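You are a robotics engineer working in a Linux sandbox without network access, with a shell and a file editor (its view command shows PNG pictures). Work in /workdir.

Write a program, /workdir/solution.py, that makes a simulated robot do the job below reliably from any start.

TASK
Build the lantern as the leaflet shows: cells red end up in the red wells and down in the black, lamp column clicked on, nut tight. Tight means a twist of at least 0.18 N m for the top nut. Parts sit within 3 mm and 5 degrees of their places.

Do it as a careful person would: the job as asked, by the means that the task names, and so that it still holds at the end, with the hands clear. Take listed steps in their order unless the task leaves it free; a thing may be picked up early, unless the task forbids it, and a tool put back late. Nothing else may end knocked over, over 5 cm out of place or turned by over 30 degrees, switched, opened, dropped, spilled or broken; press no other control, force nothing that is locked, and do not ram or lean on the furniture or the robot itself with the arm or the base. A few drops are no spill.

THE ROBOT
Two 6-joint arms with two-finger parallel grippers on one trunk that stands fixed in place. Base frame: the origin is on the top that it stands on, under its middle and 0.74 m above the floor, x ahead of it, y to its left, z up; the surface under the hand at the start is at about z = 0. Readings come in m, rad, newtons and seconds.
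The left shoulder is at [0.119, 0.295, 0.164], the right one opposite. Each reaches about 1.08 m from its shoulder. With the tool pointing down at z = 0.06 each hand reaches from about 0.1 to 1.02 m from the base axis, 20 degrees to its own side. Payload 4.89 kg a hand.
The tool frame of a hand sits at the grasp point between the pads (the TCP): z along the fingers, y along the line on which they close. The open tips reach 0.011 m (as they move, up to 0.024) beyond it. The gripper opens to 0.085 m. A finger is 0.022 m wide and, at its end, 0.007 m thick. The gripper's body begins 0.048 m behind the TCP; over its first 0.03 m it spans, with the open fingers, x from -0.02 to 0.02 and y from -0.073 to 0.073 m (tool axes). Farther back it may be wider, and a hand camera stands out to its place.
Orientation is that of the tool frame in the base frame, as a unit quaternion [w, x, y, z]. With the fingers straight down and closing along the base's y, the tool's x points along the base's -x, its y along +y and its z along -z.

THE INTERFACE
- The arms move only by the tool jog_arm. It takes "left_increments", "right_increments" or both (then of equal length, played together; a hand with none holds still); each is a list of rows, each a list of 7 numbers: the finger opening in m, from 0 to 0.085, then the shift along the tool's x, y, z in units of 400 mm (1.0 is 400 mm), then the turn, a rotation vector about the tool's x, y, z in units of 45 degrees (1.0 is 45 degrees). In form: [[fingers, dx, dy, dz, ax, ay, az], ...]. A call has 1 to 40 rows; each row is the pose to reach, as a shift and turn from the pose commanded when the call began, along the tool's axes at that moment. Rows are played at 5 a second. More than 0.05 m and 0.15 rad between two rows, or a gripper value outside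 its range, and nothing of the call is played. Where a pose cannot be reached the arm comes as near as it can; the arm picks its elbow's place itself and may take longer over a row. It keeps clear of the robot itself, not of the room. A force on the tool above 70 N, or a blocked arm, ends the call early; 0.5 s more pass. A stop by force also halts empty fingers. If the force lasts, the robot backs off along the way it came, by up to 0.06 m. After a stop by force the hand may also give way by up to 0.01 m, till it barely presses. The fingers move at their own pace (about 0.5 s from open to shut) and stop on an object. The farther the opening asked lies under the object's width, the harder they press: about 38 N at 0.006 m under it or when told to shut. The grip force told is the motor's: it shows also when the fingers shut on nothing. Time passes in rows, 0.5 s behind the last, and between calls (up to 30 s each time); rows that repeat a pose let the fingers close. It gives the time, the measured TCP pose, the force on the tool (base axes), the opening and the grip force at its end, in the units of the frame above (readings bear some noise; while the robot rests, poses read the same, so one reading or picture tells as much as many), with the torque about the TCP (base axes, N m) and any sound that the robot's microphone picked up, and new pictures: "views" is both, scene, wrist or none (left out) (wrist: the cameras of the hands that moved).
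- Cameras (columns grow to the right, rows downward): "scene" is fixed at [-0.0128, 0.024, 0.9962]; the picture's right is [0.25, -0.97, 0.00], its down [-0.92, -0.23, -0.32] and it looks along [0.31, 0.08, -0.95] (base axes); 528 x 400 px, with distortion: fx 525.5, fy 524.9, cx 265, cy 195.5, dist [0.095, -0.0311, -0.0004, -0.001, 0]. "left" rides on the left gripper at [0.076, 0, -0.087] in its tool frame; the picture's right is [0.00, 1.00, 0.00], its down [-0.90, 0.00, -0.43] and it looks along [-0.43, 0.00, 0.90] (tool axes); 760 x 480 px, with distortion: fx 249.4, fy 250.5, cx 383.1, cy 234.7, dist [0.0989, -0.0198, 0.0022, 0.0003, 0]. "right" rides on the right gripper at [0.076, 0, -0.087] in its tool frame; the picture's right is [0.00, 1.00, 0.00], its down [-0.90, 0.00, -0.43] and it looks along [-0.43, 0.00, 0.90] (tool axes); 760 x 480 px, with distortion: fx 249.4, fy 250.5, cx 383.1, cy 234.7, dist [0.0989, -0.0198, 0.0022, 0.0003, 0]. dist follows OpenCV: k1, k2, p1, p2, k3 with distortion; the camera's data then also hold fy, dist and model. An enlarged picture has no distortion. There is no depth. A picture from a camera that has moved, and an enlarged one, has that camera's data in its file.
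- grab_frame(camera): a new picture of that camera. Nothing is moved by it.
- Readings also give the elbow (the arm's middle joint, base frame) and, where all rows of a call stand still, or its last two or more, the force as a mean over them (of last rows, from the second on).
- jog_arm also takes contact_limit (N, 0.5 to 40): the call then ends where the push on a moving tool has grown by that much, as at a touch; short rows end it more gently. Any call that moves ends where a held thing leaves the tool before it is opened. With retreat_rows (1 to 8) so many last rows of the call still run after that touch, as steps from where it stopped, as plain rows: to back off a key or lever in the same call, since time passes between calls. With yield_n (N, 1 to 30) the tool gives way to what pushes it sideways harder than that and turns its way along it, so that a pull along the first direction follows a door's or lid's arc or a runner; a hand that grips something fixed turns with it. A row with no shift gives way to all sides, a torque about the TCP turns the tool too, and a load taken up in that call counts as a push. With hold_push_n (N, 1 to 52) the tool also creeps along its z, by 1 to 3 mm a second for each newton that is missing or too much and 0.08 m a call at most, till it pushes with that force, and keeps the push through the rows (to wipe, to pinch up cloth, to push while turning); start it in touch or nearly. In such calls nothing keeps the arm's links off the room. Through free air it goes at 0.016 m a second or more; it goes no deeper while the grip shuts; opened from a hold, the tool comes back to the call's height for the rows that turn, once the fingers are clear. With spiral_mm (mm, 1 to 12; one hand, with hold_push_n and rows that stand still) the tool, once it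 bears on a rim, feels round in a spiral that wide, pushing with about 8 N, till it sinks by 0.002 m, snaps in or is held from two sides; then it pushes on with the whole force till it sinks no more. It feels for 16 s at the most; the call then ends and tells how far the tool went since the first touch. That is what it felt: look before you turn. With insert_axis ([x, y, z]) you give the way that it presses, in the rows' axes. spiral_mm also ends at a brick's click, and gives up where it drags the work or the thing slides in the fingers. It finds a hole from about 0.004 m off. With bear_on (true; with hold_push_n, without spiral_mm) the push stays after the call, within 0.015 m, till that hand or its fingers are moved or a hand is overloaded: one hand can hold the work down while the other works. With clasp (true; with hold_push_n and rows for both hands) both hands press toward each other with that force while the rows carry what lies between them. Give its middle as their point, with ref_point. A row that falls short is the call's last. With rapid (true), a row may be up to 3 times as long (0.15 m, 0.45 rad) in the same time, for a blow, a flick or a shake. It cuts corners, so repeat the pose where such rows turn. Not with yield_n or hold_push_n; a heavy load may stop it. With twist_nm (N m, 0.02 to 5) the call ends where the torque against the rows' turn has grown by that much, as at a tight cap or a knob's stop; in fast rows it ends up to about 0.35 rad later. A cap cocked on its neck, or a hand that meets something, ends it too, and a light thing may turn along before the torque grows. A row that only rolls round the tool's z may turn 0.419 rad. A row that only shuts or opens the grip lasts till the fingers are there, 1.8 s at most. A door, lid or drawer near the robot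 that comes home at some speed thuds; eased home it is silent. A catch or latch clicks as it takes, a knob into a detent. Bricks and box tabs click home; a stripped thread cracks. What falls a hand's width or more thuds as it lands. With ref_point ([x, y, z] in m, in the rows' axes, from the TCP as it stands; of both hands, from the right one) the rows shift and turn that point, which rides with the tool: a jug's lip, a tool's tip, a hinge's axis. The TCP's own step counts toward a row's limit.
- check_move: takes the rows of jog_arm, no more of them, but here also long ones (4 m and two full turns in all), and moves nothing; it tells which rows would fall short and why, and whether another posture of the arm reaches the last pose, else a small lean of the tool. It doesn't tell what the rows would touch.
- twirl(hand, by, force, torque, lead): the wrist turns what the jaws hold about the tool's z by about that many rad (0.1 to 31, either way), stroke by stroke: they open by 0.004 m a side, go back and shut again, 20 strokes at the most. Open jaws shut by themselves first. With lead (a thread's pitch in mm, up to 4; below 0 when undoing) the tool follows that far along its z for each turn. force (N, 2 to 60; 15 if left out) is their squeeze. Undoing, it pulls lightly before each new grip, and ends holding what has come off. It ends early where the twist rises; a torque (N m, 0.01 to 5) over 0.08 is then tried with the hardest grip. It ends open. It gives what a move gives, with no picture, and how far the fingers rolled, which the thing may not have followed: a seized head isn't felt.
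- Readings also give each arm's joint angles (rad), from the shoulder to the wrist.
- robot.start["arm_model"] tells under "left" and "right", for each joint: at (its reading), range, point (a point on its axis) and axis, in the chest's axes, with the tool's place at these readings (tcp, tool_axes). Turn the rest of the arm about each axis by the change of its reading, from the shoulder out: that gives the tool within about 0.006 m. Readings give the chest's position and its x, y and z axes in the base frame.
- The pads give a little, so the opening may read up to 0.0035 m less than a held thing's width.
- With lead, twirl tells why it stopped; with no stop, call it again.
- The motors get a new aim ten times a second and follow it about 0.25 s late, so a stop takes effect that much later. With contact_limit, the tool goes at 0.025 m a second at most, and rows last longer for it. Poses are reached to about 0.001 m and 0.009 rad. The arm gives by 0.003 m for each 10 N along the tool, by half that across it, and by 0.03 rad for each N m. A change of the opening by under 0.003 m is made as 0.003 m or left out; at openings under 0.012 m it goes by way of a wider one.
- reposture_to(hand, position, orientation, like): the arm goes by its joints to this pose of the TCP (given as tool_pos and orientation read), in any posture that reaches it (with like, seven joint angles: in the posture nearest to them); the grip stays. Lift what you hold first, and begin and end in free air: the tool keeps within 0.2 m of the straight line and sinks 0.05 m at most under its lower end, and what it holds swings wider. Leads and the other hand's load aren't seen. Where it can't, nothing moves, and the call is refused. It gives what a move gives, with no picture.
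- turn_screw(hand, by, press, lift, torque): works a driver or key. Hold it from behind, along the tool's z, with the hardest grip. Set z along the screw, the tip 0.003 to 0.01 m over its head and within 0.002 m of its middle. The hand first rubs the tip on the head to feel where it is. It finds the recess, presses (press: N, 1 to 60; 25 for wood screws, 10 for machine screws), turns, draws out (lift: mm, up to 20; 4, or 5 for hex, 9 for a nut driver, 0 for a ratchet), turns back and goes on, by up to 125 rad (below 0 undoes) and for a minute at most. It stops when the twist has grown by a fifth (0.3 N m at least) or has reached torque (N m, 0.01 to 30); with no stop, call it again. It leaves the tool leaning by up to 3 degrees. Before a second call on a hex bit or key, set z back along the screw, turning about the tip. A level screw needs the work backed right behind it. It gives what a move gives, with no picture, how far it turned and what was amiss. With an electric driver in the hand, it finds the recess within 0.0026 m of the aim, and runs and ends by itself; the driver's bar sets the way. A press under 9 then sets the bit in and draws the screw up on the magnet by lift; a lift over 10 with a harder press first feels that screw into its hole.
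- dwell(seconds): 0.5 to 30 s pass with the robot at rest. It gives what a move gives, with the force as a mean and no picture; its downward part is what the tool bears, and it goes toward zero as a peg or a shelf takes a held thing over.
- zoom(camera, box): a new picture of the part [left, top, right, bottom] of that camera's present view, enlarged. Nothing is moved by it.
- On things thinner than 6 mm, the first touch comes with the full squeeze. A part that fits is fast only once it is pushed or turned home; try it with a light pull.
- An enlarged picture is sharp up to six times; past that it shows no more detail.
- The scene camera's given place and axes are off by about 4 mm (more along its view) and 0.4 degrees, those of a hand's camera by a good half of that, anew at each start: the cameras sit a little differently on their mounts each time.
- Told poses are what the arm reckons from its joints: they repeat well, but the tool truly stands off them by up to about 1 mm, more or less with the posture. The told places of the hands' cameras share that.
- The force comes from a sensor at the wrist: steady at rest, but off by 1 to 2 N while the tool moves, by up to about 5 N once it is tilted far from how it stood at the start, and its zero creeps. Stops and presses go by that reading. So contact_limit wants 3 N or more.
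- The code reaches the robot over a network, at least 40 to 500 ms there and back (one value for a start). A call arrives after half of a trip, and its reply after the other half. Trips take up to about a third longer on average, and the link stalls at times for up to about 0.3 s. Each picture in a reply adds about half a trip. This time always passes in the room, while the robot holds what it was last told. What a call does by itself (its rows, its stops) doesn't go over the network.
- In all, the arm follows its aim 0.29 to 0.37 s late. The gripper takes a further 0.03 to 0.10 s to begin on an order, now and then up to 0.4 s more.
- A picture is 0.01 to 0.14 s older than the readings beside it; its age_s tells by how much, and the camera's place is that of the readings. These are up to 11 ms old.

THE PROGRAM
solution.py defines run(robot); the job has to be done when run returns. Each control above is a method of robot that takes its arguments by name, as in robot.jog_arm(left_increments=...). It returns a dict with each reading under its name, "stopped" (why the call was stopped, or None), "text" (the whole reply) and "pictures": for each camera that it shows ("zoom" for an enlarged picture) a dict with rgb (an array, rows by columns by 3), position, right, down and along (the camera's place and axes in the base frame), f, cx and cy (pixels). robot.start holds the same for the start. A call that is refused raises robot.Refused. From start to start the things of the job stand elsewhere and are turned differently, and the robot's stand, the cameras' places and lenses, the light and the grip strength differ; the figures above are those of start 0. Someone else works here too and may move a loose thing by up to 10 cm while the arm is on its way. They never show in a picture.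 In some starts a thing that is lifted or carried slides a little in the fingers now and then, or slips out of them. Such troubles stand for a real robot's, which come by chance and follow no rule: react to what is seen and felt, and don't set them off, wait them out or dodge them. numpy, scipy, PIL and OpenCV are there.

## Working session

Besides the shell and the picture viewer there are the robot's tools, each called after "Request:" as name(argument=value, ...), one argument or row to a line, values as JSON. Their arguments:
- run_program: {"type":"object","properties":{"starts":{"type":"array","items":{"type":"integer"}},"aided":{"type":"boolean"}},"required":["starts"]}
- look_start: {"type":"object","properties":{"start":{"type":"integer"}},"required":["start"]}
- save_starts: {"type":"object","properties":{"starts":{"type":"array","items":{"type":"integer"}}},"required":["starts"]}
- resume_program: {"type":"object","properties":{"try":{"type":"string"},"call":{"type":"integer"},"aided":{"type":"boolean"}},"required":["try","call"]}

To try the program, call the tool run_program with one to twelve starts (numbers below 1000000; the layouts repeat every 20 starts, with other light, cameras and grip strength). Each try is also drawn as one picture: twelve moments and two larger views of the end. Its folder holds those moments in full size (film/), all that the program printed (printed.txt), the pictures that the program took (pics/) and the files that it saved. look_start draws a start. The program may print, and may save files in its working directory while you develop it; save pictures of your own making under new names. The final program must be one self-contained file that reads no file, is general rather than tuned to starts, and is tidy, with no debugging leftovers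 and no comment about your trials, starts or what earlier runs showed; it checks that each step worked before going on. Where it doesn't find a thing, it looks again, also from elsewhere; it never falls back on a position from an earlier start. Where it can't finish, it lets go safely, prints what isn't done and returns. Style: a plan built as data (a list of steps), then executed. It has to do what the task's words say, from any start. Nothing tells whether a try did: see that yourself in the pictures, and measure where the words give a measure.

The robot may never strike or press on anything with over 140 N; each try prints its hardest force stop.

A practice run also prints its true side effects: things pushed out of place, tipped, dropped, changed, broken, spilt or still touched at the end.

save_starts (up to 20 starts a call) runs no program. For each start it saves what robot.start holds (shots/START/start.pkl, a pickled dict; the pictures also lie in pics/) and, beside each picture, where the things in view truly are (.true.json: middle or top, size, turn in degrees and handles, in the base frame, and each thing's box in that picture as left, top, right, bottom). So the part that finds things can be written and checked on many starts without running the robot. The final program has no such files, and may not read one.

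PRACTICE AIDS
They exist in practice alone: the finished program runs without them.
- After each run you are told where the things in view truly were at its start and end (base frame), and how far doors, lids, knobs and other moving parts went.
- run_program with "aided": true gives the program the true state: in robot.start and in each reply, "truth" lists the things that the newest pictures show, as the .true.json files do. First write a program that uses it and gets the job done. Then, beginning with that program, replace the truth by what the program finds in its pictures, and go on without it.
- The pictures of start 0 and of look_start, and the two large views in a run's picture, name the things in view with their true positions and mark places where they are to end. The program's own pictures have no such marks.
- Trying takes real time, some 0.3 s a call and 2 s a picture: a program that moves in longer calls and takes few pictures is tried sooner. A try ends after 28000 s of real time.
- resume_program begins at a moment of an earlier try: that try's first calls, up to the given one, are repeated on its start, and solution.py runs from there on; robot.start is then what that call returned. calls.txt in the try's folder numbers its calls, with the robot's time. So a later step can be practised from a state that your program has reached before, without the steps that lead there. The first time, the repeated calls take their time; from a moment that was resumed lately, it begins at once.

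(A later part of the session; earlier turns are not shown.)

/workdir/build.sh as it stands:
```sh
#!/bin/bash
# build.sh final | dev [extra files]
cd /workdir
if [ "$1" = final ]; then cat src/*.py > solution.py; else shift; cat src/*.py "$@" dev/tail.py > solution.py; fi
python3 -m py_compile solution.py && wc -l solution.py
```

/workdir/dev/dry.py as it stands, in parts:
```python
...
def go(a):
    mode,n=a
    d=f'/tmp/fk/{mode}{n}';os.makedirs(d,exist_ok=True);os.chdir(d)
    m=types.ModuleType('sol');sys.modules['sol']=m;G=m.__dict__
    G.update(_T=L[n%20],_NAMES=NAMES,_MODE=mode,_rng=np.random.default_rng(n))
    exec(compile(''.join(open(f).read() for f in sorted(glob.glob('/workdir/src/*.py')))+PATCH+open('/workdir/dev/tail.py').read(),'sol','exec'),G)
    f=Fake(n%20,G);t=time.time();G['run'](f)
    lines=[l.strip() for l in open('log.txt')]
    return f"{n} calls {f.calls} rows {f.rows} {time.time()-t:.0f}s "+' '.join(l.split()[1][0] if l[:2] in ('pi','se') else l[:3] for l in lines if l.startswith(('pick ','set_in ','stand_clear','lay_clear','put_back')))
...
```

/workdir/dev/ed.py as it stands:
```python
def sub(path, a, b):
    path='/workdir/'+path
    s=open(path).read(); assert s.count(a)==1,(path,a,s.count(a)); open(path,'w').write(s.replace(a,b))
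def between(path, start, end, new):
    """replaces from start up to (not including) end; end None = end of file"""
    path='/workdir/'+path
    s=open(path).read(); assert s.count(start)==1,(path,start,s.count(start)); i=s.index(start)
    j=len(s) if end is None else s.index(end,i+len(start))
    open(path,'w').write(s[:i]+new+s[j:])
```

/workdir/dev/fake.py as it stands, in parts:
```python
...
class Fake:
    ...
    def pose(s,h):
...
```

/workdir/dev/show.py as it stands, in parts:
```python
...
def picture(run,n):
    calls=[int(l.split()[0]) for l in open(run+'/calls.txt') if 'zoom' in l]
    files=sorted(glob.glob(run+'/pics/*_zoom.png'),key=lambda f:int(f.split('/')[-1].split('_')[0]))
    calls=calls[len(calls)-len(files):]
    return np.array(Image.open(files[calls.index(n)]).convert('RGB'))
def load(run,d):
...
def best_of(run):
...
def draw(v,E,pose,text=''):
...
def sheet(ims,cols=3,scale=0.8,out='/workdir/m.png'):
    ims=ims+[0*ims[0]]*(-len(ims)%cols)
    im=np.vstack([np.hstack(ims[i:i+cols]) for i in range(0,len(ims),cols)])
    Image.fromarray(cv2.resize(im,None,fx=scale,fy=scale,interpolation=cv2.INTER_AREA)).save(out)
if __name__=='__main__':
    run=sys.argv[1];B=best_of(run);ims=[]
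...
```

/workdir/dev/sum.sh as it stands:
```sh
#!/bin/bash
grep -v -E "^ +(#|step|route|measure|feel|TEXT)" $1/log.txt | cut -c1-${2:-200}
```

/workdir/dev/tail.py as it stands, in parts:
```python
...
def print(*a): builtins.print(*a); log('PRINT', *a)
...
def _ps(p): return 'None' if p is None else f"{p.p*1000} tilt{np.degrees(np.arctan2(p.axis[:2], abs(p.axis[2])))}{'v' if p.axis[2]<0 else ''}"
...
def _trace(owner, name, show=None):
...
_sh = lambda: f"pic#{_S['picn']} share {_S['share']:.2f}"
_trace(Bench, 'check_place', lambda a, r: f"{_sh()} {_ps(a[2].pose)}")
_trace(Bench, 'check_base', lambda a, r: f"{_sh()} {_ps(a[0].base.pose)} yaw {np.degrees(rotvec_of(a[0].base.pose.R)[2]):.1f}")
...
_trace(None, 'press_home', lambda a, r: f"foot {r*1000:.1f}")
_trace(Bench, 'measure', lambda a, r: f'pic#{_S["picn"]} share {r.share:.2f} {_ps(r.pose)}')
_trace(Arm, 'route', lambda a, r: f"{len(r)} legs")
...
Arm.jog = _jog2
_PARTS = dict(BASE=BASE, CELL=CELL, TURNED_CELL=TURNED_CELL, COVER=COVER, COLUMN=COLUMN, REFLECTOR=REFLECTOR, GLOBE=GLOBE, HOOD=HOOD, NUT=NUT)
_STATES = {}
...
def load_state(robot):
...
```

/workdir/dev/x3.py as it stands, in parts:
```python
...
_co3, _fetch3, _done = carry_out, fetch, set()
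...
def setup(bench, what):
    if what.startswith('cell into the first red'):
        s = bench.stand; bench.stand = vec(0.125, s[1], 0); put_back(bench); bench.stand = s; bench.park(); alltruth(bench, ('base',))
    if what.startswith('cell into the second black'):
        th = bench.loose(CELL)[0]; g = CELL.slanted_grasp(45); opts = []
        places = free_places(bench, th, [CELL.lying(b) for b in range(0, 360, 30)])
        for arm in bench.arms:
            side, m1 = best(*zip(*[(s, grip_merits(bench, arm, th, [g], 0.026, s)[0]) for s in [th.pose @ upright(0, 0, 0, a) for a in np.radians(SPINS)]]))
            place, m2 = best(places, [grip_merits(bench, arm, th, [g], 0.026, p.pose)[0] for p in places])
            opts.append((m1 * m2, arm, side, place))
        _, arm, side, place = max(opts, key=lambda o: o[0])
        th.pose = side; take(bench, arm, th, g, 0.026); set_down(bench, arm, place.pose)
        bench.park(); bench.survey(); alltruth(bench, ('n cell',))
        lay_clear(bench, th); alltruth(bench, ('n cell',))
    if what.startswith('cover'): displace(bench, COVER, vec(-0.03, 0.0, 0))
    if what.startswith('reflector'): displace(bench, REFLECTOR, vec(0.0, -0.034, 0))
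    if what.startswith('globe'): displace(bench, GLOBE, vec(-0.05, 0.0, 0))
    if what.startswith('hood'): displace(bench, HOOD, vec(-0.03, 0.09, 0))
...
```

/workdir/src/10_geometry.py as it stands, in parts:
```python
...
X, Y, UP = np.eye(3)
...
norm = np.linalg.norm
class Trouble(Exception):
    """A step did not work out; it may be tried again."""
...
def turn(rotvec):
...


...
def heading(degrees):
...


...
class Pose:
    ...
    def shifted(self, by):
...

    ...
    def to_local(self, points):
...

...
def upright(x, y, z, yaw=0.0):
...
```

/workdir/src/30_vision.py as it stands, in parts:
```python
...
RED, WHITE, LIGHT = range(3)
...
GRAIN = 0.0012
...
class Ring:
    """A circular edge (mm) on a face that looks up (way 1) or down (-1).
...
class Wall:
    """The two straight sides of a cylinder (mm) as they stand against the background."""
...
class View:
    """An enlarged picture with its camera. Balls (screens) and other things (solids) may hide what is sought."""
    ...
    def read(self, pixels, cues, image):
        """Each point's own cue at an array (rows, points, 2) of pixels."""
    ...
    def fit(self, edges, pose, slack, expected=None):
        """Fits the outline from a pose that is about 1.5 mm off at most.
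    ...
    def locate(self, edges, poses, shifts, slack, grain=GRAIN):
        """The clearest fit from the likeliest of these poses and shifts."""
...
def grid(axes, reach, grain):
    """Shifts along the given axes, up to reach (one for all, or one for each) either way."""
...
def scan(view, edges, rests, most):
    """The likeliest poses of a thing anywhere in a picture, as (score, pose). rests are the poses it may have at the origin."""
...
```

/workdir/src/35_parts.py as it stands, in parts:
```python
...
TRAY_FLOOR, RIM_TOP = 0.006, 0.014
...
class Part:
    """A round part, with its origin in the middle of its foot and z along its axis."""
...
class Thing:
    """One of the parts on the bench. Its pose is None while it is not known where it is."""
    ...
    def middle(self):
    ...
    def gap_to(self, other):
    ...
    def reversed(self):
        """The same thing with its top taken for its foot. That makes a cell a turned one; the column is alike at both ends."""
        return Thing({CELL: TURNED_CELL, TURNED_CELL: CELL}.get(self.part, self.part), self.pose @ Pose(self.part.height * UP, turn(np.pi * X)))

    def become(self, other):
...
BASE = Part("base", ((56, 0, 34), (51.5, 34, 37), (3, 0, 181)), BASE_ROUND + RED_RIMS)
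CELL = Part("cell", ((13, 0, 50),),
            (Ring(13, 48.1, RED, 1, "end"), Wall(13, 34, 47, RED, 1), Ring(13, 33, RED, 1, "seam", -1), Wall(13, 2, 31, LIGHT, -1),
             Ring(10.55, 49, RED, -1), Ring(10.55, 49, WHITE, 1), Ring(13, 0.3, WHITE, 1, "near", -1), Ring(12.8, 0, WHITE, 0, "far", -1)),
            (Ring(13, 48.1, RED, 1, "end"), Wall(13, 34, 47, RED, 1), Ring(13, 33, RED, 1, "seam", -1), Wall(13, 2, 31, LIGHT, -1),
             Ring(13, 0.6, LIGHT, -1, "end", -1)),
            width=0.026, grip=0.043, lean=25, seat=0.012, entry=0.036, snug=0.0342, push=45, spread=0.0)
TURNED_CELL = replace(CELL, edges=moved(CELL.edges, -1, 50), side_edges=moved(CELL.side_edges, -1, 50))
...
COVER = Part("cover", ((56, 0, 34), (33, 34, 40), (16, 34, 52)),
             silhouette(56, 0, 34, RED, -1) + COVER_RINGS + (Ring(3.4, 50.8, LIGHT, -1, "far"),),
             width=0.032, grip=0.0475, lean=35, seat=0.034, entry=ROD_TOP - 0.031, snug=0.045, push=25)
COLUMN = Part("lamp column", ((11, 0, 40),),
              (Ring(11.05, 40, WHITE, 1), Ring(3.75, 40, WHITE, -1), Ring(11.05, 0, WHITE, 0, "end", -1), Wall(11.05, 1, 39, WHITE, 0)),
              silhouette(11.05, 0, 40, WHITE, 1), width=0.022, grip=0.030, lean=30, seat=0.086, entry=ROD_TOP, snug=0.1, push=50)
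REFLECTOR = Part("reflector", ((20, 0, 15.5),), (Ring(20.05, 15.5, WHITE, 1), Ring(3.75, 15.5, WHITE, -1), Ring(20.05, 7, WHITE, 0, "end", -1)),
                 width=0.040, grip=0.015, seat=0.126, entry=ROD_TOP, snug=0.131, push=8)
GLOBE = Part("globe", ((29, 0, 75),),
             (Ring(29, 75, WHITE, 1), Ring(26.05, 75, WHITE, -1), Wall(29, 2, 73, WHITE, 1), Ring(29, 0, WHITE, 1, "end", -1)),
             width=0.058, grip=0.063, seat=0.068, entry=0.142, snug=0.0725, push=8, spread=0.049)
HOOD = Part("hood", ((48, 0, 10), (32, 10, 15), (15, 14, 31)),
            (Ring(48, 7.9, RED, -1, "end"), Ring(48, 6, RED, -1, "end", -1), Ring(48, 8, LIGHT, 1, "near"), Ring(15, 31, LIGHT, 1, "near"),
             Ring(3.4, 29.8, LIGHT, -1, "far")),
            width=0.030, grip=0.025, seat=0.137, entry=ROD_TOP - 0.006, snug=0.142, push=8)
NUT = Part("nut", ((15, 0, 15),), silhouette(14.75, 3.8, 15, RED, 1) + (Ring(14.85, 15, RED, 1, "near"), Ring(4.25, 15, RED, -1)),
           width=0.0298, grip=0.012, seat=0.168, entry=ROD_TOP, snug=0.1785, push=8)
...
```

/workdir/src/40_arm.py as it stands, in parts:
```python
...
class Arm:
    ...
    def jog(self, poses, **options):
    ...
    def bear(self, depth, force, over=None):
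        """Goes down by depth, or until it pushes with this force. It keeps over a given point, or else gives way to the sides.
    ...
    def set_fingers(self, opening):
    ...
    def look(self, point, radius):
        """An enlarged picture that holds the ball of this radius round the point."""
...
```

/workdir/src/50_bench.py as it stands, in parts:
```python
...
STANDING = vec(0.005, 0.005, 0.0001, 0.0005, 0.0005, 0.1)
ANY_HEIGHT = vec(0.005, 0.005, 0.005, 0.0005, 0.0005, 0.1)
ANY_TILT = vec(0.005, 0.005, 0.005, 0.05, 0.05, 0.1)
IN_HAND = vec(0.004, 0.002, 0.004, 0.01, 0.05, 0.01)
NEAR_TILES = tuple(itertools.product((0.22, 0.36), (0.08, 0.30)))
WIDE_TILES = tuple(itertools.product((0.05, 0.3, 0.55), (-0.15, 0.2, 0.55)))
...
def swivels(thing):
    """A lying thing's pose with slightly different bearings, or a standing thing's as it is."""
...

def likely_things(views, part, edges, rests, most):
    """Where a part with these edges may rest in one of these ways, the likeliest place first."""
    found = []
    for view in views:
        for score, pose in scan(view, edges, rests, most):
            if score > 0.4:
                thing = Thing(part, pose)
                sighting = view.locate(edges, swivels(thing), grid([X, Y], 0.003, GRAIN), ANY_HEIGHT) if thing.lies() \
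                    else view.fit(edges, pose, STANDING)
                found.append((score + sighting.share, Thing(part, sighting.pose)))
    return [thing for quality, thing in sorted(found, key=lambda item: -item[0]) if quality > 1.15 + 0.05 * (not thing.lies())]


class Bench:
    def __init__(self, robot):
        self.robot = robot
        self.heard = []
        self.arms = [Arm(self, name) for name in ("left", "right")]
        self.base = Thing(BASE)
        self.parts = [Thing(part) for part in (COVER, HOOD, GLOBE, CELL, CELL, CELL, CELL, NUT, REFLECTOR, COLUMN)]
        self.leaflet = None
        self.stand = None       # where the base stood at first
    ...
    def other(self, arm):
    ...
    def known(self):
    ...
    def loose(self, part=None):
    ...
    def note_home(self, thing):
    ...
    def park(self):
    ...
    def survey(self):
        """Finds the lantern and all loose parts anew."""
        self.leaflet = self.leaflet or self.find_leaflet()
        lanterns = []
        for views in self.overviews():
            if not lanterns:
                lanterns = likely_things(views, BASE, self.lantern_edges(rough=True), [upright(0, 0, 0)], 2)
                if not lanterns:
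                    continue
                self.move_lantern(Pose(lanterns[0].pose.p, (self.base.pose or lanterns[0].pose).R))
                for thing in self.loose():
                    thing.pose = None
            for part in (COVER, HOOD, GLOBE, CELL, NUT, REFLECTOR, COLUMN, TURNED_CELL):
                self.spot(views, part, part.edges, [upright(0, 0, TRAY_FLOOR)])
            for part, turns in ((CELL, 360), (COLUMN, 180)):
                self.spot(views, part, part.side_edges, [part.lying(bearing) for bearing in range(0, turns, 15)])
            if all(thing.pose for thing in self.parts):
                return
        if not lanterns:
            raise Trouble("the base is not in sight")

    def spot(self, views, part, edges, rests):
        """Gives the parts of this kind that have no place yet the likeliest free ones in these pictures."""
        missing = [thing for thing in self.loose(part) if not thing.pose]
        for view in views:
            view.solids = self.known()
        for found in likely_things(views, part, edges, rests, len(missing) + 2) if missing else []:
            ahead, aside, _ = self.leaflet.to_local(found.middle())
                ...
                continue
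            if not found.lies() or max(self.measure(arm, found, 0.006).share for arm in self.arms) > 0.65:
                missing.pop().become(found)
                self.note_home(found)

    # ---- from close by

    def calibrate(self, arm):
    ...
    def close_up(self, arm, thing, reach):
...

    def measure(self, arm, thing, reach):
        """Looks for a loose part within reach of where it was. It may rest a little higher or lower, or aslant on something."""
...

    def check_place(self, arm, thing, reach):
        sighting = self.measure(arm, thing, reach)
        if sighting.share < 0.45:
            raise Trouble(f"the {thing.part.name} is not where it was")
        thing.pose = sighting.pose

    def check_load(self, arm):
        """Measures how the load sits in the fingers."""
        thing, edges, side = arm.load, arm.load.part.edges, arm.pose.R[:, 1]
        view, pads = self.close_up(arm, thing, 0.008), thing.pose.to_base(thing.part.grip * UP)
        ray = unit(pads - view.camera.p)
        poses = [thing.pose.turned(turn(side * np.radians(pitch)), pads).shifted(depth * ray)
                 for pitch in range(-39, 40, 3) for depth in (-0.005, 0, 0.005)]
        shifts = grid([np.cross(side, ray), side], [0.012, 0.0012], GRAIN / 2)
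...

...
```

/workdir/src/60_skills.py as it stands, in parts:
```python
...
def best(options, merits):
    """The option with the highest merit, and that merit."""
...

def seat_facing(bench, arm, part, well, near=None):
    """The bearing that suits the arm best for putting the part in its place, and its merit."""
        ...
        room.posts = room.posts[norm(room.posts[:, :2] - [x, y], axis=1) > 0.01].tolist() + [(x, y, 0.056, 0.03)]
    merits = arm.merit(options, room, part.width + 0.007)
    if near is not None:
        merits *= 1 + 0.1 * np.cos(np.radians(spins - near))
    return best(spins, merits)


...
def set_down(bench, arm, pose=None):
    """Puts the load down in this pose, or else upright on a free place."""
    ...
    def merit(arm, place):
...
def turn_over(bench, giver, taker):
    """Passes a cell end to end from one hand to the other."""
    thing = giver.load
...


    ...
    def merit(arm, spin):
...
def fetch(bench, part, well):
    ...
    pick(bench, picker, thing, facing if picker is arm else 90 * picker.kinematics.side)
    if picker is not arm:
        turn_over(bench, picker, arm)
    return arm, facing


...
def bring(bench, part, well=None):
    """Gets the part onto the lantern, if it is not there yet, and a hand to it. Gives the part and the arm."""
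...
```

View /workdir/m.png

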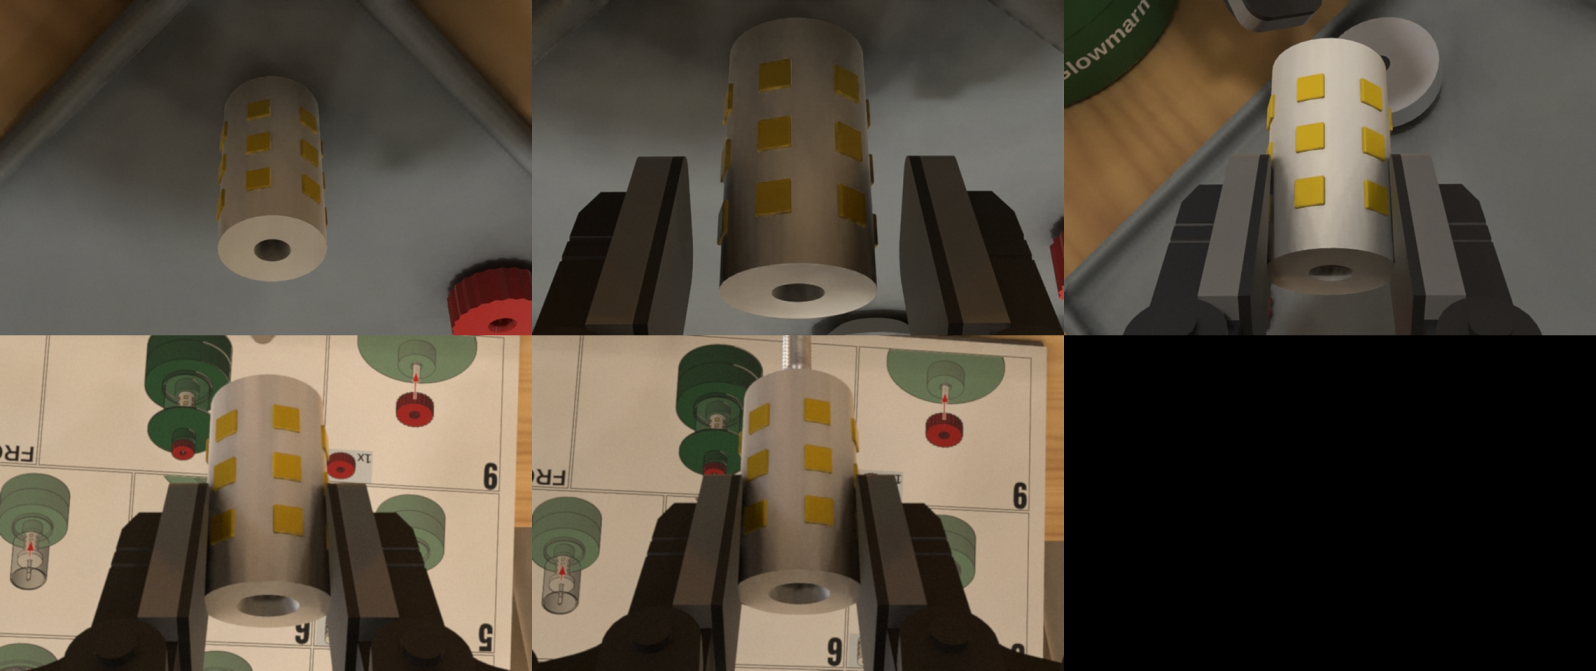

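```bash
cd /workdir && sed -n '30,50p' dev/show.py; cat > dev/c9.py <<'E'
import sys,re
src=open('/workdir/dev/show.py').read();exec(src[:src.index("if __name__")] if "if __name__" in src else src[:src.index("save(out)")+10])
def variant(r): return (Ring(11.05, 40, WHITE, 1), Ring(r, 40, WHITE, -1), Ring(11.05, 0, WHITE, 0, "end", -1), Wall(11.05, 1, 39, WHITE, 0))
for run in sys.argv[1:]:
    B=best_of(run)
    for n,d in B.items():
        if 'radius=11.05, height=40, cue=1, sign=1, arc=\'all\'' not in d['edges']: continue
        v=load(run,d);p=Pose(*d['pose'])
        sh=[v.fit(variant(r),p,ANY_HEIGHT if d['tag']=='check_place' else IN_HAND).share for r in (3.75,4.6,4.8,5,5.2,5.4)]
        print(run[5:],n,d['tag'][6:],np.round(sh,2))
E
python3 dev/c9.py runs/027_start38 runs/026_start36 runs/023_start2[167] | awk '!/026_start36 (8|9|10)[0-9][0-9] /' | head -50
```

```text
    Image.fromarray(cv2.resize(im,None,fx=scale,fy=scale,interpolation=cv2.INTER_AREA)).save(out)
if __name__=='__main__':
    run=sys.argv[1];B=best_of(run);ims=[]
    for n in map(int,sys.argv[2:]):
        if n in B:
            d=B[n];ims.append(draw(load(run,d),eval(d['edges']),Pose(*d['pose']),f"{n} {d['share']:.2f}"))
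        else: ims.append(picture(run,n))
    sheet(ims,min(3,len(ims)) if len(ims)!=4 else 2,0.66 if len(ims)>4 or len(ims)==3 else 1)
027_start38 439 place [0.9 0.6 0.6 0.6 0.6 0.6]
027_start38 442 place [0.86 0.58 0.58 0.58 0.57 0.58]
027_start38 450 load [0.51 0.5  0.48 0.47 0.45 0.44]
027_start38 460 load [0.53 0.65 0.69 0.66 0.64 0.64]
027_start38 463 load [0.52 0.6  0.7  0.67 0.65 0.65]
026_start36 574 place [0.95 0.64 0.65 0.64 0.65 0.65]
026_start36 639 place [0.78 0.49 0.48 0.48 0.48 0.48]
026_start36 642 place [0.72 0.43 0.43 0.43 0.44 0.44]
026_start36 731 place [0.55 0.5  0.62 0.8  0.8  0.82]
026_start36 734 place [0.43 0.55 0.6  0.68 0.7  0.72]
026_start36 796 place [0.55 0.48 0.62 0.73 0.79 0.8 ]
026_start36 799 place [0.42 0.54 0.62 0.68 0.7  0.72]
023_start21 315 place [0.93 0.63 0.63 0.63 0.63 0.63]
023_start21 318 place [0.91 0.62 0.62 0.63 0.62 0.62]
023_start21 323 load [0.8  0.49 0.46 0.46 0.46 0.47]
023_start21 326 load [0.82 0.48 0.49 0.49 0.49 0.5 ]
023_start26 338 place [0.96 0.66 0.65 0.66 0.66 0.66]
023_start26 341 place [0.92 0.63 0.63 0.63 0.63 0.63]
023_start26 346 load [0.77 0.46 0.46 0.46 0.46 0.47]
023_start26 349 load [0.8  0.49 0.49 0.48 0.49 0.49]
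023_start27 316 place [0.95 0.65 0.65 0.65 0.65 0.65]
023_start27 319 place [0.9 0.6 0.6 0.6 0.6 0.6]
023_start27 324 load [0.72 0.5  0.53 0.53 0.43 0.44]
023_start27 327 load [0.73 0.51 0.51 0.44 0.44 0.45]
```

```bash
cd /workdir && cat > /tmp/e.py <<'E'
import sys;sys.path.insert(0,'/workdir/dev')
from ed import sub,between
P='src/35_parts.py'
sub(P,'''        """The same thing with its top taken for its foot. That makes a cell a turned one; the column is alike at both ends."""
        return Thing({CELL: TURNED_CELL, TURNED_CELL: CELL}.get(self.part, self.part), self.pose @ Pose(self.part.height * UP, turn(np.pi * X)))
''','''        """The same thing with its top taken for its foot."""
        return Thing(OTHER_WAY_UP[self.part], self.pose @ Pose(self.part.height * UP, turn(np.pi * X)))
''')
sub(P,'''REFLECTOR = Part(''','''TURNED_COLUMN = replace(COLUMN, edges=(Ring(5.3, 40, WHITE, -1), *COLUMN.edges[1:]))
OTHER_WAY_UP = {CELL: TURNED_CELL, TURNED_CELL: CELL, COLUMN: TURNED_COLUMN, TURNED_COLUMN: COLUMN}
REFLECTOR = Part(''')
sub(P,"(Ring(11.05, 40, WHITE, 1), Ring(3.75, 40, WHITE, -1), Ring(11.05, 0,","(Ring(3.75, 40, WHITE, -1), Ring(11.05, 40, WHITE, 1), Ring(11.05, 0,")
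B='src/50_bench.py'
between(B,'    def measure(self','    def check_load','''    def check_place(self, arm, thing, reach):
        """Measures where a loose part is, and by the width of its bore which way up the column stands."""
        view = self.close_up(arm, thing, reach)
        part, sighting = thing.part, measure(view, thing, reach)
        if part in (COLUMN, TURNED_COLUMN):
            turned = measure(view, Thing(OTHER_WAY_UP[part], thing.pose), reach)
            if turned.share > sighting.share + 0.05:
                part, sighting = OTHER_WAY_UP[part], turned
        if sighting.share < 0.45:
            raise Trouble(f"the {part.name} is not where it was")
        thing.part, thing.pose = part, sighting.pose

''')
sub(B,'''def likely_things(''','''def measure(view, thing, reach):
    """Looks for a loose part within reach of where it was. It may rest a little higher or lower, or aslant on something."""
    edges, shifts = thing.edges(), grid([X, Y], reach, GRAIN)
    level = view.locate(edges, [pose.shifted(rise * UP) for pose in swivels(thing) for rise in (-0.006, 0, 0.006)], shifts, ANY_HEIGHT)
    if level.share > 0.75:
        return level
    tilts = [thing.turned(heading(bearing) * tilt) for bearing in range(0, 360, 45) for tilt in (0.1, 0.2)]
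    aslant = view.locate(edges, [pose.shifted(rise * UP) for pose in tilts for rise in (0, 0.004)], shifts, ANY_TILT)
    return aslant if aslant.share > level.share + 0.12 else level


def likely_things(''')
sub(B,"max(self.measure(arm, found, 0.006).share for arm in self.arms) > 0.65","any(measure(self.close_up(arm, found, 0.006), found, 0.006).share > 0.65 for arm in self.arms)")
sub(B,"for part in (COVER, HOOD, GLOBE, CELL, NUT, REFLECTOR, COLUMN, TURNED_CELL):","for part in (COVER, HOOD, GLOBE, CELL, NUT, REFLECTOR, COLUMN, TURNED_CELL, TURNED_COLUMN):")
S='src/60_skills.py'
sub(S,"def seat_facing(bench, arm, part, well, near=None):","def seat_facing(bench, arm, part, well):")
sub(S,'''    merits = arm.merit(options, room, part.width + 0.007)
    if near is not None:
        merits *= 1 + 0.1 * np.cos(np.radians(spins - near))
    return best(spins, merits)
''','''    return best(spins, arm.merit(options, room, part.width + 0.007))
''')
sub(S,'''    if picker is not arm:
        turn_over(bench, picker, arm)
    return arm, facing
''','''    arm = picker if thing.part is part else bench.other(picker)
    if arm is not picker:
        turn_over(bench, picker, arm)
    return arm, seat_facing(bench, arm, part, well)[0]
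''')
sub(S,'"""Passes a cell end to end from','"""Passes a cell or the column end to end from')
sub('dev/tail.py',"_trace(Bench, 'measure',","_trace(None, 'measure',")
sub('dev/tail.py',"COLUMN=COLUMN,","COLUMN=COLUMN, TURNED_COLUMN=TURNED_COLUMN,")
sub('dev/tail.py',"""f"{_sh()} {_ps(a[2].pose)}")""","""f"{_sh()} {_ps(a[2].pose)}{' TURNED' * (a[2].part is TURNED_COLUMN)}")""")
X='dev/x3.py'
sub(X,'''    return arm, facing
''','''    set_down(bench, arm); bench.park(); bench.survey()
    return _fetch3(bench, part, well)
''')
sub(X,"    if what.startswith('cell into the first red'):","    if what.startswith('xcell into the first red'):")
sub(X,"    if what.startswith('cover'):","    if what.startswith('xcover'):")
E
python3 /tmp/e.py; export OMP_NUM_THREADS=1 OPENBLAS_NUM_THREADS=1;  python3 dev/dry.py fallen 0 1 2 3 4 5 2>&1 | cut -c1-160 | head; ./build.sh dev dev/p1.py dev/x3.py
```

```text
0 calls 241 rows 1248 6s r r r r l r sta r r l l sta l r r r l l l l r r
1 calls 248 rows 1245 7s r r r r r l sta r l l l sta l r l l l l l l l l
2 calls 251 rows 1355 7s l l r r l r sta r l l l sta l r r r l l l l r r
3 calls 239 rows 1221 6s r r r r r l sta r l l l sta l l r r l l r r r r
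4 calls 244 rows 1299 6s r r l l l r sta r r l l sta l r r r l l l l r r
5 calls 252 rows 1359 6s r r l l l r sta l r l l sta l r r r l l l l r r
1895 solution.py
```

Request:
run_program(
  starts=[58],
  aided=true,
)

```text
start 58: the program ran to its end; ended at 1241 s after 1155 calls; force stops 0; side effects: none; picture: runs/028_start58/film.png
truly, at the start (base frame, m): lantern base middle [0.292, -0.028, 0.091], turned 177.0 degrees; lantern cell middle [0.21, 0.235, 0.031], turned 180.0 degrees; lantern cell middle [0.21, 0.175, 0.031], turned 180.0 degrees; lantern cell middle [0.27, 0.235, 0.031], turned 180.0 degrees; lantern cell middle [0.27, 0.175, 0.031], turned 180.0 degrees; cell cover middle [0.237, -0.192, 0.032], turned 180.0 degrees; reflector cone middle [0.24, 0.12, 0.014], turned 180.0 degrees; lantern globe middle [0.235, -0.315, 0.044], turned 180.0 degrees; lantern hood middle [0.361, -0.23, 0.022], turned 180.0 degrees; lamp column middle [0.33, 0.235, 0.026], turned 180.0 degrees; top nut middle [0.33, 0.135, 0.014], turned 180.0 degrees; lantern leaflet middle [0.556, -0.112, 0.133], turned -96.0 degrees; blue shorts middle [0.371, 0.491, 0.034], its own corners (two of the hem, then the upper outer ends) [[0.381, 0.537, 0.001], [0.252, 0.528, 0.001], [0.253, 0.423, 0.005], [0.401, 0.398, 0.002]], the middle of its top edge [0.295, 0.471, 0.001], 18% lying open; globe tray middle [0.295, -0.25, 0.007], turned -90.0 degrees; cell tray middle [0.27, 0.18, 0.007], turned -90.0 degrees
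truly, at the end (base frame, m): lantern base middle [0.292, -0.029, 0.091], turned 178.0 degrees; cell cover middle [0.292, -0.029, 0.06], turned -164.0 degrees; reflector cone middle [0.291, -0.028, 0.134], turned -148.0 degrees; lantern globe middle [0.292, -0.029, 0.106], turned -163.0 degrees; lantern hood middle [0.331, -0.142, 0.027], turned 180.0 degrees; top nut middle [0.33, 0.135, 0.014], turned 180.0 degrees
cell into the second red well, red end up: the cell slipped out of the left hand
reflector on the column: the fingers met something beside the reflector
hood on the globe: no hood is in sight
hood on the globe: no hood is in sight
hood on the globe: no hood is in sight
hood on the globe: no hood is in sight
hood on the globe: no hood is in sight
hood on the globe: no hood is in sight
hood on the globe: no hood is in sight
hood on the globe: no hood is in sight
Not done: hood on the globe; nut run down the thread; nut tight
```

```bash
cd /workdir && dev/sum.sh runs/028_start58 330 | awk '/STATE .* first black/{f=1} f' | grep -E "survey|PRINT|stand_clear|lay_clear|turn_over|set_down|STATE|TRUTH (n cell|[^n])|check_place.*(col|refl|globe|hood)" | sed -e 's/\. / /g' -e 's/  */ /g' | cut -c1-220 | head -56
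```

```text
STATE 172 cell into the first black well, red end down
 turn_over right left
set_down left
survey base [291 -29 -0.] | cover [ 236 -192 6.] | hood [ 360 -230 6.] | globe [ 234 -315 6.] | cell [249 187 15.][ 0.87 -0.5 0 ] | nut [328 135 6.] | reflector [246 110 6.] | lamp column [329 235 6.] cpu60.1
 TRUTH n cell[272 -7 37.]t179y-138.0 | n cell[271 -48 37.]t0y137.0 | n cell[313 -9 37.]t0y-171.0 | n cell[270 175 19.]t90y-120.0
lay_clear cell
 set_down right
 TRUTH n cell[272 -7 37.]t179y-138.0 | n cell[271 -48 37.]t0y137.0 | n cell[313 -9 37.]t0y-171.0 | n cell[272 177 19.]t90y-120.0
STATE 289 cell into the second black well, red end down
 stand_clear
 set_down right
 turn_over left right
STATE 364 cover over the cells
STATE 399 lamp column clicked on
 check_place left lamp column 0.015 pic#402 share 0.90 [330.06 234.64 6.8 ] tilt[-0 0.] cpu0.4
 check_place left lamp column 0.004 pic#405 share 0.84 [330.26 235.11 7.07] tilt[-0 -0.] cpu0.4
 turn_over left right
 set_down right
 survey base [290 -29 -0.] | hood [ 360 -230 6.] | globe [ 234 -315 6.] | nut [328 135 6.] | reflector [245 110 6.] | lamp column [209 173 6.] cpu10.2
 check_place right lamp column 0.015 pic#437 share 0.93 [209.31 173.31 6.27] tilt[0 0.] TURNED cpu0.4
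 check_place right lamp column 0.004 pic#440 share 0.88 [209.19 173.22 6.67] tilt[0 0.01] TURNED cpu0.4
 turn_over right left
 check_place right reflector 0.015 pic#484 share 0.99 [246.15 110.58 6.45] tilt[0 0.] cpu0.1
 check_place right reflector 0.004 pic#487 share 0.99 [246.03 110.21 6.44] tilt[0 0.] cpu0.1
set_down right
survey base [290 -29 0.] | hood [ 359 -230 6.] | globe [ 234 -316 6.] | nut [327 135 6.] | reflector [246 63 6.] cpu9.1
STATE 506 reflector on the column
 check_place left reflector 0.015 pic#509 share 0.99 [247.75 62 0.63] tilt[0 0.] cpu0.1
PRINT reflector on the column: the fingers met something beside the reflector
survey base [290 -29 0.] | hood [ 359 -230 6.] | globe [ 234 -316 6.] | nut [327 135 6.] | reflector [247 63 6.] cpu9.2
 check_place left reflector 0.015 pic#526 share 0.99 [247.41 64.06 4.26] tilt[0 0.] cpu0.1
 check_place left reflector 0.004 pic#529 share 1.00 [247.5 62.12 0.73] tilt[ 0 -0.] cpu0.1
 check_place left globe 0.015 pic#557 share 0.76 [ 234.8 -314.87 6.12] tilt[ 0 -0.] cpu0.1
 check_place left globe 0.004 pic#560 share 0.70 [ 234.76 -314.89 7.11] tilt[-0 0.] cpu0.3
set_down left
survey base [290 -29 -0.] | hood [ 359 -230 6.] | globe [ 199 -318 6.] | nut [327 135 6.] cpu13.5
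 TRUTH globe[ 193 -316 49.]t12y-174.0
STATE 655 globe on the cover
 check_place left globe 0.015 pic#658 share 0.71 [ 185.01 -316.19 12.03] tilt[11.7 0.22] cpu0.5
 check_place left globe 0.004 pic#661 share 0.70 [ 185.34 -315.98 12.8 ] tilt[11.71 0.22] cpu0.3
 check_place left hood 0.015 pic#690 share 0.95 [ 360.69 -230.04 6.95] tilt[0 0.] cpu0.1
 check_place left hood 0.004 pic#693 share 0.95 [ 360.96 -230.02 7.07] tilt[0 0.] cpu0.1
set_down left
survey base [291 -30 0.] | hood None | nut [327 135 6.] cpu17.7
STATE 761 hood on the globe
PRINT hood on the globe: no hood is in sight
survey base [291 -29 0.] | hood None | nut [327 135 6.] cpu19.3
PRINT hood on the globe: no hood is in sight
survey base [291 -29 0.] | hood None | nut [328 136 6.] cpu20.8
PRINT hood on the globe: no hood is in sight
survey base [291 -29 0.] | hood None | nut [328 135 6.] cpu18.3
PRINT hood on the globe: no hood is in sight
survey base [291 -29 0.] | hood None | nut [328 135 6.] cpu18.1
PRINT hood on the globe: no hood is in sight
survey base [291 -29 0.] | hood None | nut [328 135 6.] cpu18.5
PRINT hood on the globe: no hood is in sight
```

```bash
cd /workdir && grep -n "zoom" runs/028_start58/calls.txt | awk '{split($1,a,":"); print a[2]}' | awk '$1>700 && $1<765' | tr '\n' ' '; sed -n '701,712p' runs/028_start58/calls.txt | cut -c1-120; cat runs/028_start58/pics/$(ls runs/028_start58/pics | grep zoom.json | head -1) | cut -c1-500; ls runs/028_start58/pics | grep -c zoom.png;  grep -c zoom runs/028_start58/calls.txt
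```

```text
704 705 706 707 708 709 710 711 712 713 714 715 716 717 718 719 720 721 722 723 724 725 726 727 728 729 731 732 733 734 735 736 737 738 739 740 741 742 743 746 747 748 749 750 751 752 753 754 755 756 757 758 762 763 764 701 997.2 s jog_arm
702 998.5 s jog_arm
703 1002.3 s jog_arm
704 1002.4 s zoom
705 1002.5 s zoom
706 1002.6 s zoom
707 1002.7 s zoom
708 1002.8 s zoom
709 1002.9 s zoom
710 1003.0 s zoom
711 1003.1 s zoom
712 1008.5 s zoom
{"position": [0.2048, 0.1964, 0.7135], "right": [0.002, 1.0, 0.0001], "down": [0.9031, -0.0019, 0.4294], "along": [0.4294, -0.0008, -0.9031], "f": 402.1, "cx": 482.4, "cy": 326.6, "age_s": 0.022}
581
581
```

```bash
cd /workdir && cat > dev/c9.py <<'E'
import sys,re,json
src=open('/workdir/dev/show.py').read();exec(src[:src.index("if __name__")])
run='runs/028_start58'
def view(n):
    calls=[int(l.split()[0]) for l in open(run+'/calls.txt') if 'zoom' in l]
    files=sorted(glob.glob(run+'/pics/*_zoom.png'),key=lambda f:int(f.split('/')[-1].split('_')[0]))
    f=files[calls.index(n)];d=json.load(open(f[:-3]+'json'));d['rgb']=np.array(Image.open(f).convert('RGB'))
    v=View(d,np.zeros(6),np.array([[9,9,9,0.001]]));v.rgb=d['rgb'];return v
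base=Thing(BASE,upright(0.291,-0.029,0));sol=[base]+[Thing(p,upright(0.291,-0.029,p.seat)) for p in (COVER,COLUMN,GLOBE)]
ims=[]
for n in list(range(704,712))+list(range(731,739)):
    v=view(n);v.solids=sol
    r=scan(v,HOOD.edges,[upright(0,0,0.006)],2)
    s=f'{n}'
    for sc,p in r:
        if sc>0.25:
            m=measure(v,Thing(HOOD,p),0.008)
            s+=f' | {(p.p*1000).round()} {sc:.2f}+{v.fit(HOOD.edges,p,STANDING).share:.2f} m{m.share:.2f}'
    print(s)
    if r and norm(r[0][1].p[:2]-[0.331,-0.142])<0.02: ims.append(draw(v,HOOD.edges,measure(v,Thing(HOOD,r[0][1]),0.008).pose,str(n)))
sheet(ims[:4],2,0.7)
E
OMP_NUM_THREADS=1 python3 dev/c9.py
```

```text
704 | [ 332. -148.    6.] 0.50+0.60 m0.65 | [332. -88.   6.] 0.29+0.00 m0.00
705
706 | [328. 135.   6.] 0.26+0.37 m0.37
707 | [328. 135.   6.] 0.30+0.40 m0.40
708 | [ 329. -143.    6.] 0.47+0.47 m0.80 | [323. 128.   6.] 0.35+0.47 m0.47
709 | [ 329. -143.    6.] 0.51+0.48 m0.76
710 | [ 329. -143.    6.] 0.51+0.44 m0.82 | [318. 128.   6.] 0.26+0.17 m0.30
711 | [ 329. -143.    6.] 0.48+0.44 m0.81
731 | [ 330. -153.    6.] 0.30+0.78 m0.78
732
733
734 | [330. 138.   6.] 0.27+0.36 m0.38
735
736
737
738 | [ 332. -153.    6.] 0.43+0.43 m0.88
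```

View /workdir/m.png

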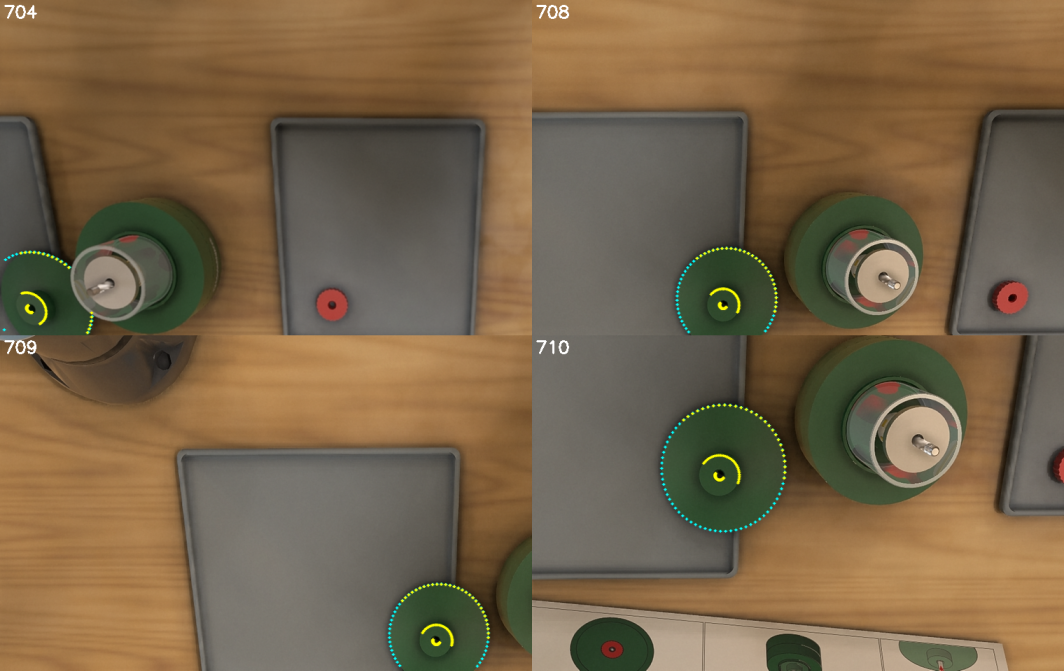

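```bash
cd /workdir && cat > /tmp/e.py <<'E'
import sys;sys.path.insert(0,'/workdir/dev')
from ed import sub,between
B='src/50_bench.py'
between(B,'def likely_things(','class Bench','''def likely_things(views, part, edges, rests, most, exact=True):
    """Where a part with these edges may rest, exactly or only roughly in one of these ways. The likeliest place comes first."""
    found = []
    for view in views:
        for score, pose in scan(view, edges, rests, most):
            if score > 0.4:
                sighting = view.fit(edges, pose, STANDING) if exact else measure(view, Thing(part, pose), 0.004)
                found.append((score + sighting.share, Thing(part, sighting.pose)))
    return [thing for quality, thing in sorted(found, key=lambda item: -item[0]) if quality > (1.2 if exact else 1.15)]


''')
sub(B,'''            for part in (COVER, HOOD, GLOBE, CELL, NUT, REFLECTOR, COLUMN, TURNED_CELL, TURNED_COLUMN):
                self.spot(views, part, part.edges, [upright(0, 0, TRAY_FLOOR)])
''','''            for exact, part in itertools.product((True, False), STANDING_PARTS):
                self.spot(views, part, part.edges, [upright(0, 0, TRAY_FLOOR)], exact)
''')
sub(B,"for bearing in range(0, turns, 15)])","for bearing in range(0, turns, 15)], False)")
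between(B,'    def spot(self','    # ---- from close by','''    def spot(self, views, part, edges, rests, exact):
        """Gives the parts of this kind that have no place yet the likeliest free ones. A rough match needs a closer look."""
        missing = [thing for thing in self.loose(part) if not thing.pose]
        for view in views:
            view.solids = self.known()
        for found in likely_things(views, part, edges, rests, len(missing) + 2, exact) if missing else []:
            ahead, aside, _ = self.leaflet.to_local(found.middle())
            if not missing or ahead > 0 and abs(aside) < 0.25 or any(found.gap_to(thing) < -0.008 for thing in self.known()):
                continue
            if exact or any(measure(self.close_up(arm, found, 0.006), found, 0.006).share > 0.65 for arm in self.arms):
                missing.pop().become(found)
                self.note_home(found)

''')
sub(B,'NEAR_TILES =','STANDING_PARTS = (COVER, HOOD, GLOBE, CELL, NUT, REFLECTOR, COLUMN, TURNED_CELL, TURNED_COLUMN)\nNEAR_TILES =')
E
python3 /tmp/e.py; cat dev/resume.sh; dev/resume.sh runs/028_start58 761 dev/p1.py
```

```text
#!/bin/bash
# resume.sh run call extra.py : builds a dev solution that starts from a dumped state
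cd /workdir
python3 -c "
import pickle,base64
print('_STATE_N = $2');print('_STATE =',repr(base64.b64encode(pickle.load(open('runs/$1/states.pkl','rb'))[$2])))" > /tmp/state.py
./build.sh dev /tmp/state.py ${@:3}
1850 solution.pyTraceback (most recent call last):
  File "<string>", line 3, in <module>
    print('_STATE_N = 761');print('_STATE =',repr(base64.b64encode(pickle.load(open('runs/runs/028_start58/states.pkl','rb'))[761])))
                                                                               ~~~~^^^^^^^^^^^^^^^^^^^^^^^^^^^^^^^^^^^^^^^^^
FileNotFoundError: [Errno 2] No such file or directory: 'runs/runs/028_start58/states.pkl'
```

Request:
resume_program(
  try="runs/028_start58",
  call=761,
  aided=true,
)

```text
start 58: the program ran to its end; ended at 1031 s after 0 calls; force stops 0; side effects: none; picture: runs/029_start58/film.png
truly, at the start (base frame, m): lantern base middle [0.292, -0.028, 0.091], turned 177.0 degrees; lantern cell middle [0.21, 0.235, 0.031], turned 180.0 degrees; lantern cell middle [0.21, 0.175, 0.031], turned 180.0 degrees; lantern cell middle [0.27, 0.235, 0.031], turned 180.0 degrees; lantern cell middle [0.27, 0.175, 0.031], turned 180.0 degrees; cell cover middle [0.237, -0.192, 0.032], turned 180.0 degrees; reflector cone middle [0.24, 0.12, 0.014], turned 180.0 degrees; lantern globe middle [0.235, -0.315, 0.044], turned 180.0 degrees; lantern hood middle [0.361, -0.23, 0.022], turned 180.0 degrees; lamp column middle [0.33, 0.235, 0.026], turned 180.0 degrees; top nut middle [0.33, 0.135, 0.014], turned 180.0 degrees; lantern leaflet middle [0.556, -0.112, 0.133], turned -96.0 degrees; blue shorts middle [0.371, 0.491, 0.034], its own corners (two of the hem, then the upper outer ends) [[0.381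, 0.537, 0.001], [0.252, 0.528, 0.001], [0.253, 0.423, 0.005], [0.401, 0.398, 0.002]], the middle of its top edge [0.295, 0.471, 0.001], 18% lying open; globe tray middle [0.295, -0.25, 0.007], turned -90.0 degrees; cell tray middle [0.27, 0.18, 0.007], turned -90.0 degrees
truly, at the end (base frame, m): lantern base middle [0.292, -0.029, 0.091], turned 178.0 degrees; cell cover middle [0.292, -0.029, 0.06], turned -164.0 degrees; reflector cone middle [0.291, -0.028, 0.134], turned -148.0 degrees; lantern globe middle [0.292, -0.029, 0.106], turned -163.0 degrees; lantern hood middle [0.331, -0.142, 0.027], turned 180.0 degrees; lamp column middle [0.292, -0.029, 0.106], turned 121.0 degrees; top nut middle [0.33, 0.135, 0.014], turned 180.0 degrees
CRASH ch = Bench(robot)
  File "solution.py", line 994, in __init__
    self.arms = [Arm(self, name) for name in ("left", "right")]
                 ~~~^^^^^^^^^^^^
  File "solution.py", line 721, in __init__
    self.lens = start["pictures"][name]
                ~~~~~~~~~~~~~~~~~^^^^^^
KeyError: 'left'
```

```bash
cd /workdir && dev/resume.sh 028_start58 761 dev/p1.py
```

```text
1851 solution.py
```

Request:
resume_program(
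  try="runs/028_start58",
  call=761,
  aided=true,
)

```text
start 58: the program ran to its end; ended at 1325 s after 114 calls; force stops 0; side effects: none; picture: runs/030_start58/film.png
truly, at the start (base frame, m): lantern base middle [0.292, -0.028, 0.091], turned 177.0 degrees; lantern cell middle [0.21, 0.235, 0.031], turned 180.0 degrees; lantern cell middle [0.21, 0.175, 0.031], turned 180.0 degrees; lantern cell middle [0.27, 0.235, 0.031], turned 180.0 degrees; lantern cell middle [0.27, 0.175, 0.031], turned 180.0 degrees; cell cover middle [0.237, -0.192, 0.032], turned 180.0 degrees; reflector cone middle [0.24, 0.12, 0.014], turned 180.0 degrees; lantern globe middle [0.235, -0.315, 0.044], turned 180.0 degrees; lantern hood middle [0.361, -0.23, 0.022], turned 180.0 degrees; lamp column middle [0.33, 0.235, 0.026], turned 180.0 degrees; top nut middle [0.33, 0.135, 0.014], turned 180.0 degrees; lantern leaflet middle [0.556, -0.112, 0.133], turned -96.0 degrees; blue shorts middle [0.371, 0.491, 0.034], its own corners (two of the hem, then the upper outer ends) [[0.381, 0.537, 0.001], [0.252, 0.528, 0.001], [0.253, 0.423, 0.005], [0.401, 0.398, 0.002]], the middle of its top edge [0.295, 0.471, 0.001], 18% lying open; globe tray middle [0.295, -0.25, 0.007], turned -90.0 degrees; cell tray middle [0.27, 0.18, 0.007], turned -90.0 degrees
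truly, at the end (base frame, m): lantern base middle [0.291, -0.031, 0.091], turned 173.0 degrees; cell cover middle [0.29, -0.032, 0.06], turned -169.0 degrees; lantern hood middle [0.29, -0.031, 0.152], turned 175.0 degrees; top nut middle [0.291, -0.031, 0.175], turned 150.0 degrees
hood on the globe: no hood is in sight
```

```bash
cd /workdir && grep STATE runs/030_start58/log.txt; cat > dev/x4.py <<'E'
def run(robot):
    tag, bench = load_state(robot)
    nut, arm = bring(bench, NUT)
    zero = arm.torque[2]
    arm.set_fingers(0)
    relief = arm.bear(0.004, 14)
    out = []
    for way in (-1, -1, -1, -1, 1, 1, 1, 1, 1, 1, 1, 1, 1, 1, 1, 1, 1, 1):
        arm.jog([arm.pose.turned(turn(way * 0.035 * UP), arm.pose.p)] * 2)
        out.append(f"{np.degrees(np.arctan2(arm.pose.R[1,0], arm.pose.R[0,0])):.1f}:{arm.torque[2] - zero:.2f}")
    print(*out)
E
cat src/*.py > /tmp/all.py; python3 - <<'E'
import ast,re,collections
s=open('/tmp/all.py').read();t=ast.parse(s)
words=collections.Counter(re.findall(r'[A-Za-z_]\w*',s))
defs=set()
for n in ast.walk(t):
    if isinstance(n,(ast.FunctionDef,ast.ClassDef)):
        defs.add(n.name)
        if isinstance(n,ast.FunctionDef):
            used={x.id for x in ast.walk(n) if isinstance(x,ast.Name) and isinstance(x.ctx,ast.Load)}
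            for a in n.args.args:
                if a.arg not in used and a.arg!='self': print('unused arg',n.name,a.arg)
            for x in ast.walk(n):
                if isinstance(x,ast.Name) and isinstance(x.ctx,ast.Store) and x.id not in used and x.id!='_': print('unused local',n.name,x.id)
    if isinstance(n,ast.Name) and isinstance(n.ctx,ast.Store): defs.add(n.id)
    if isinstance(n,ast.Attribute) and isinstance(n.ctx,ast.Store): defs.add(n.attr)
print([d for d in defs if words[d]==1])
L=s.split('\n');print(len(L),[sum(len(l)>k for l in L) for k in (100,110,120,130,140)])
E
```

```text
STATE 761 hood on the globe
STATE 803 nut run down the thread
STATE 839 nut tight
STATE 871 hands clear
STATE 875 end
unused local tighten_nut nut
unused arg sample eye
['__matmul__']
1711 [192, 131, 68, 30, 8]
```

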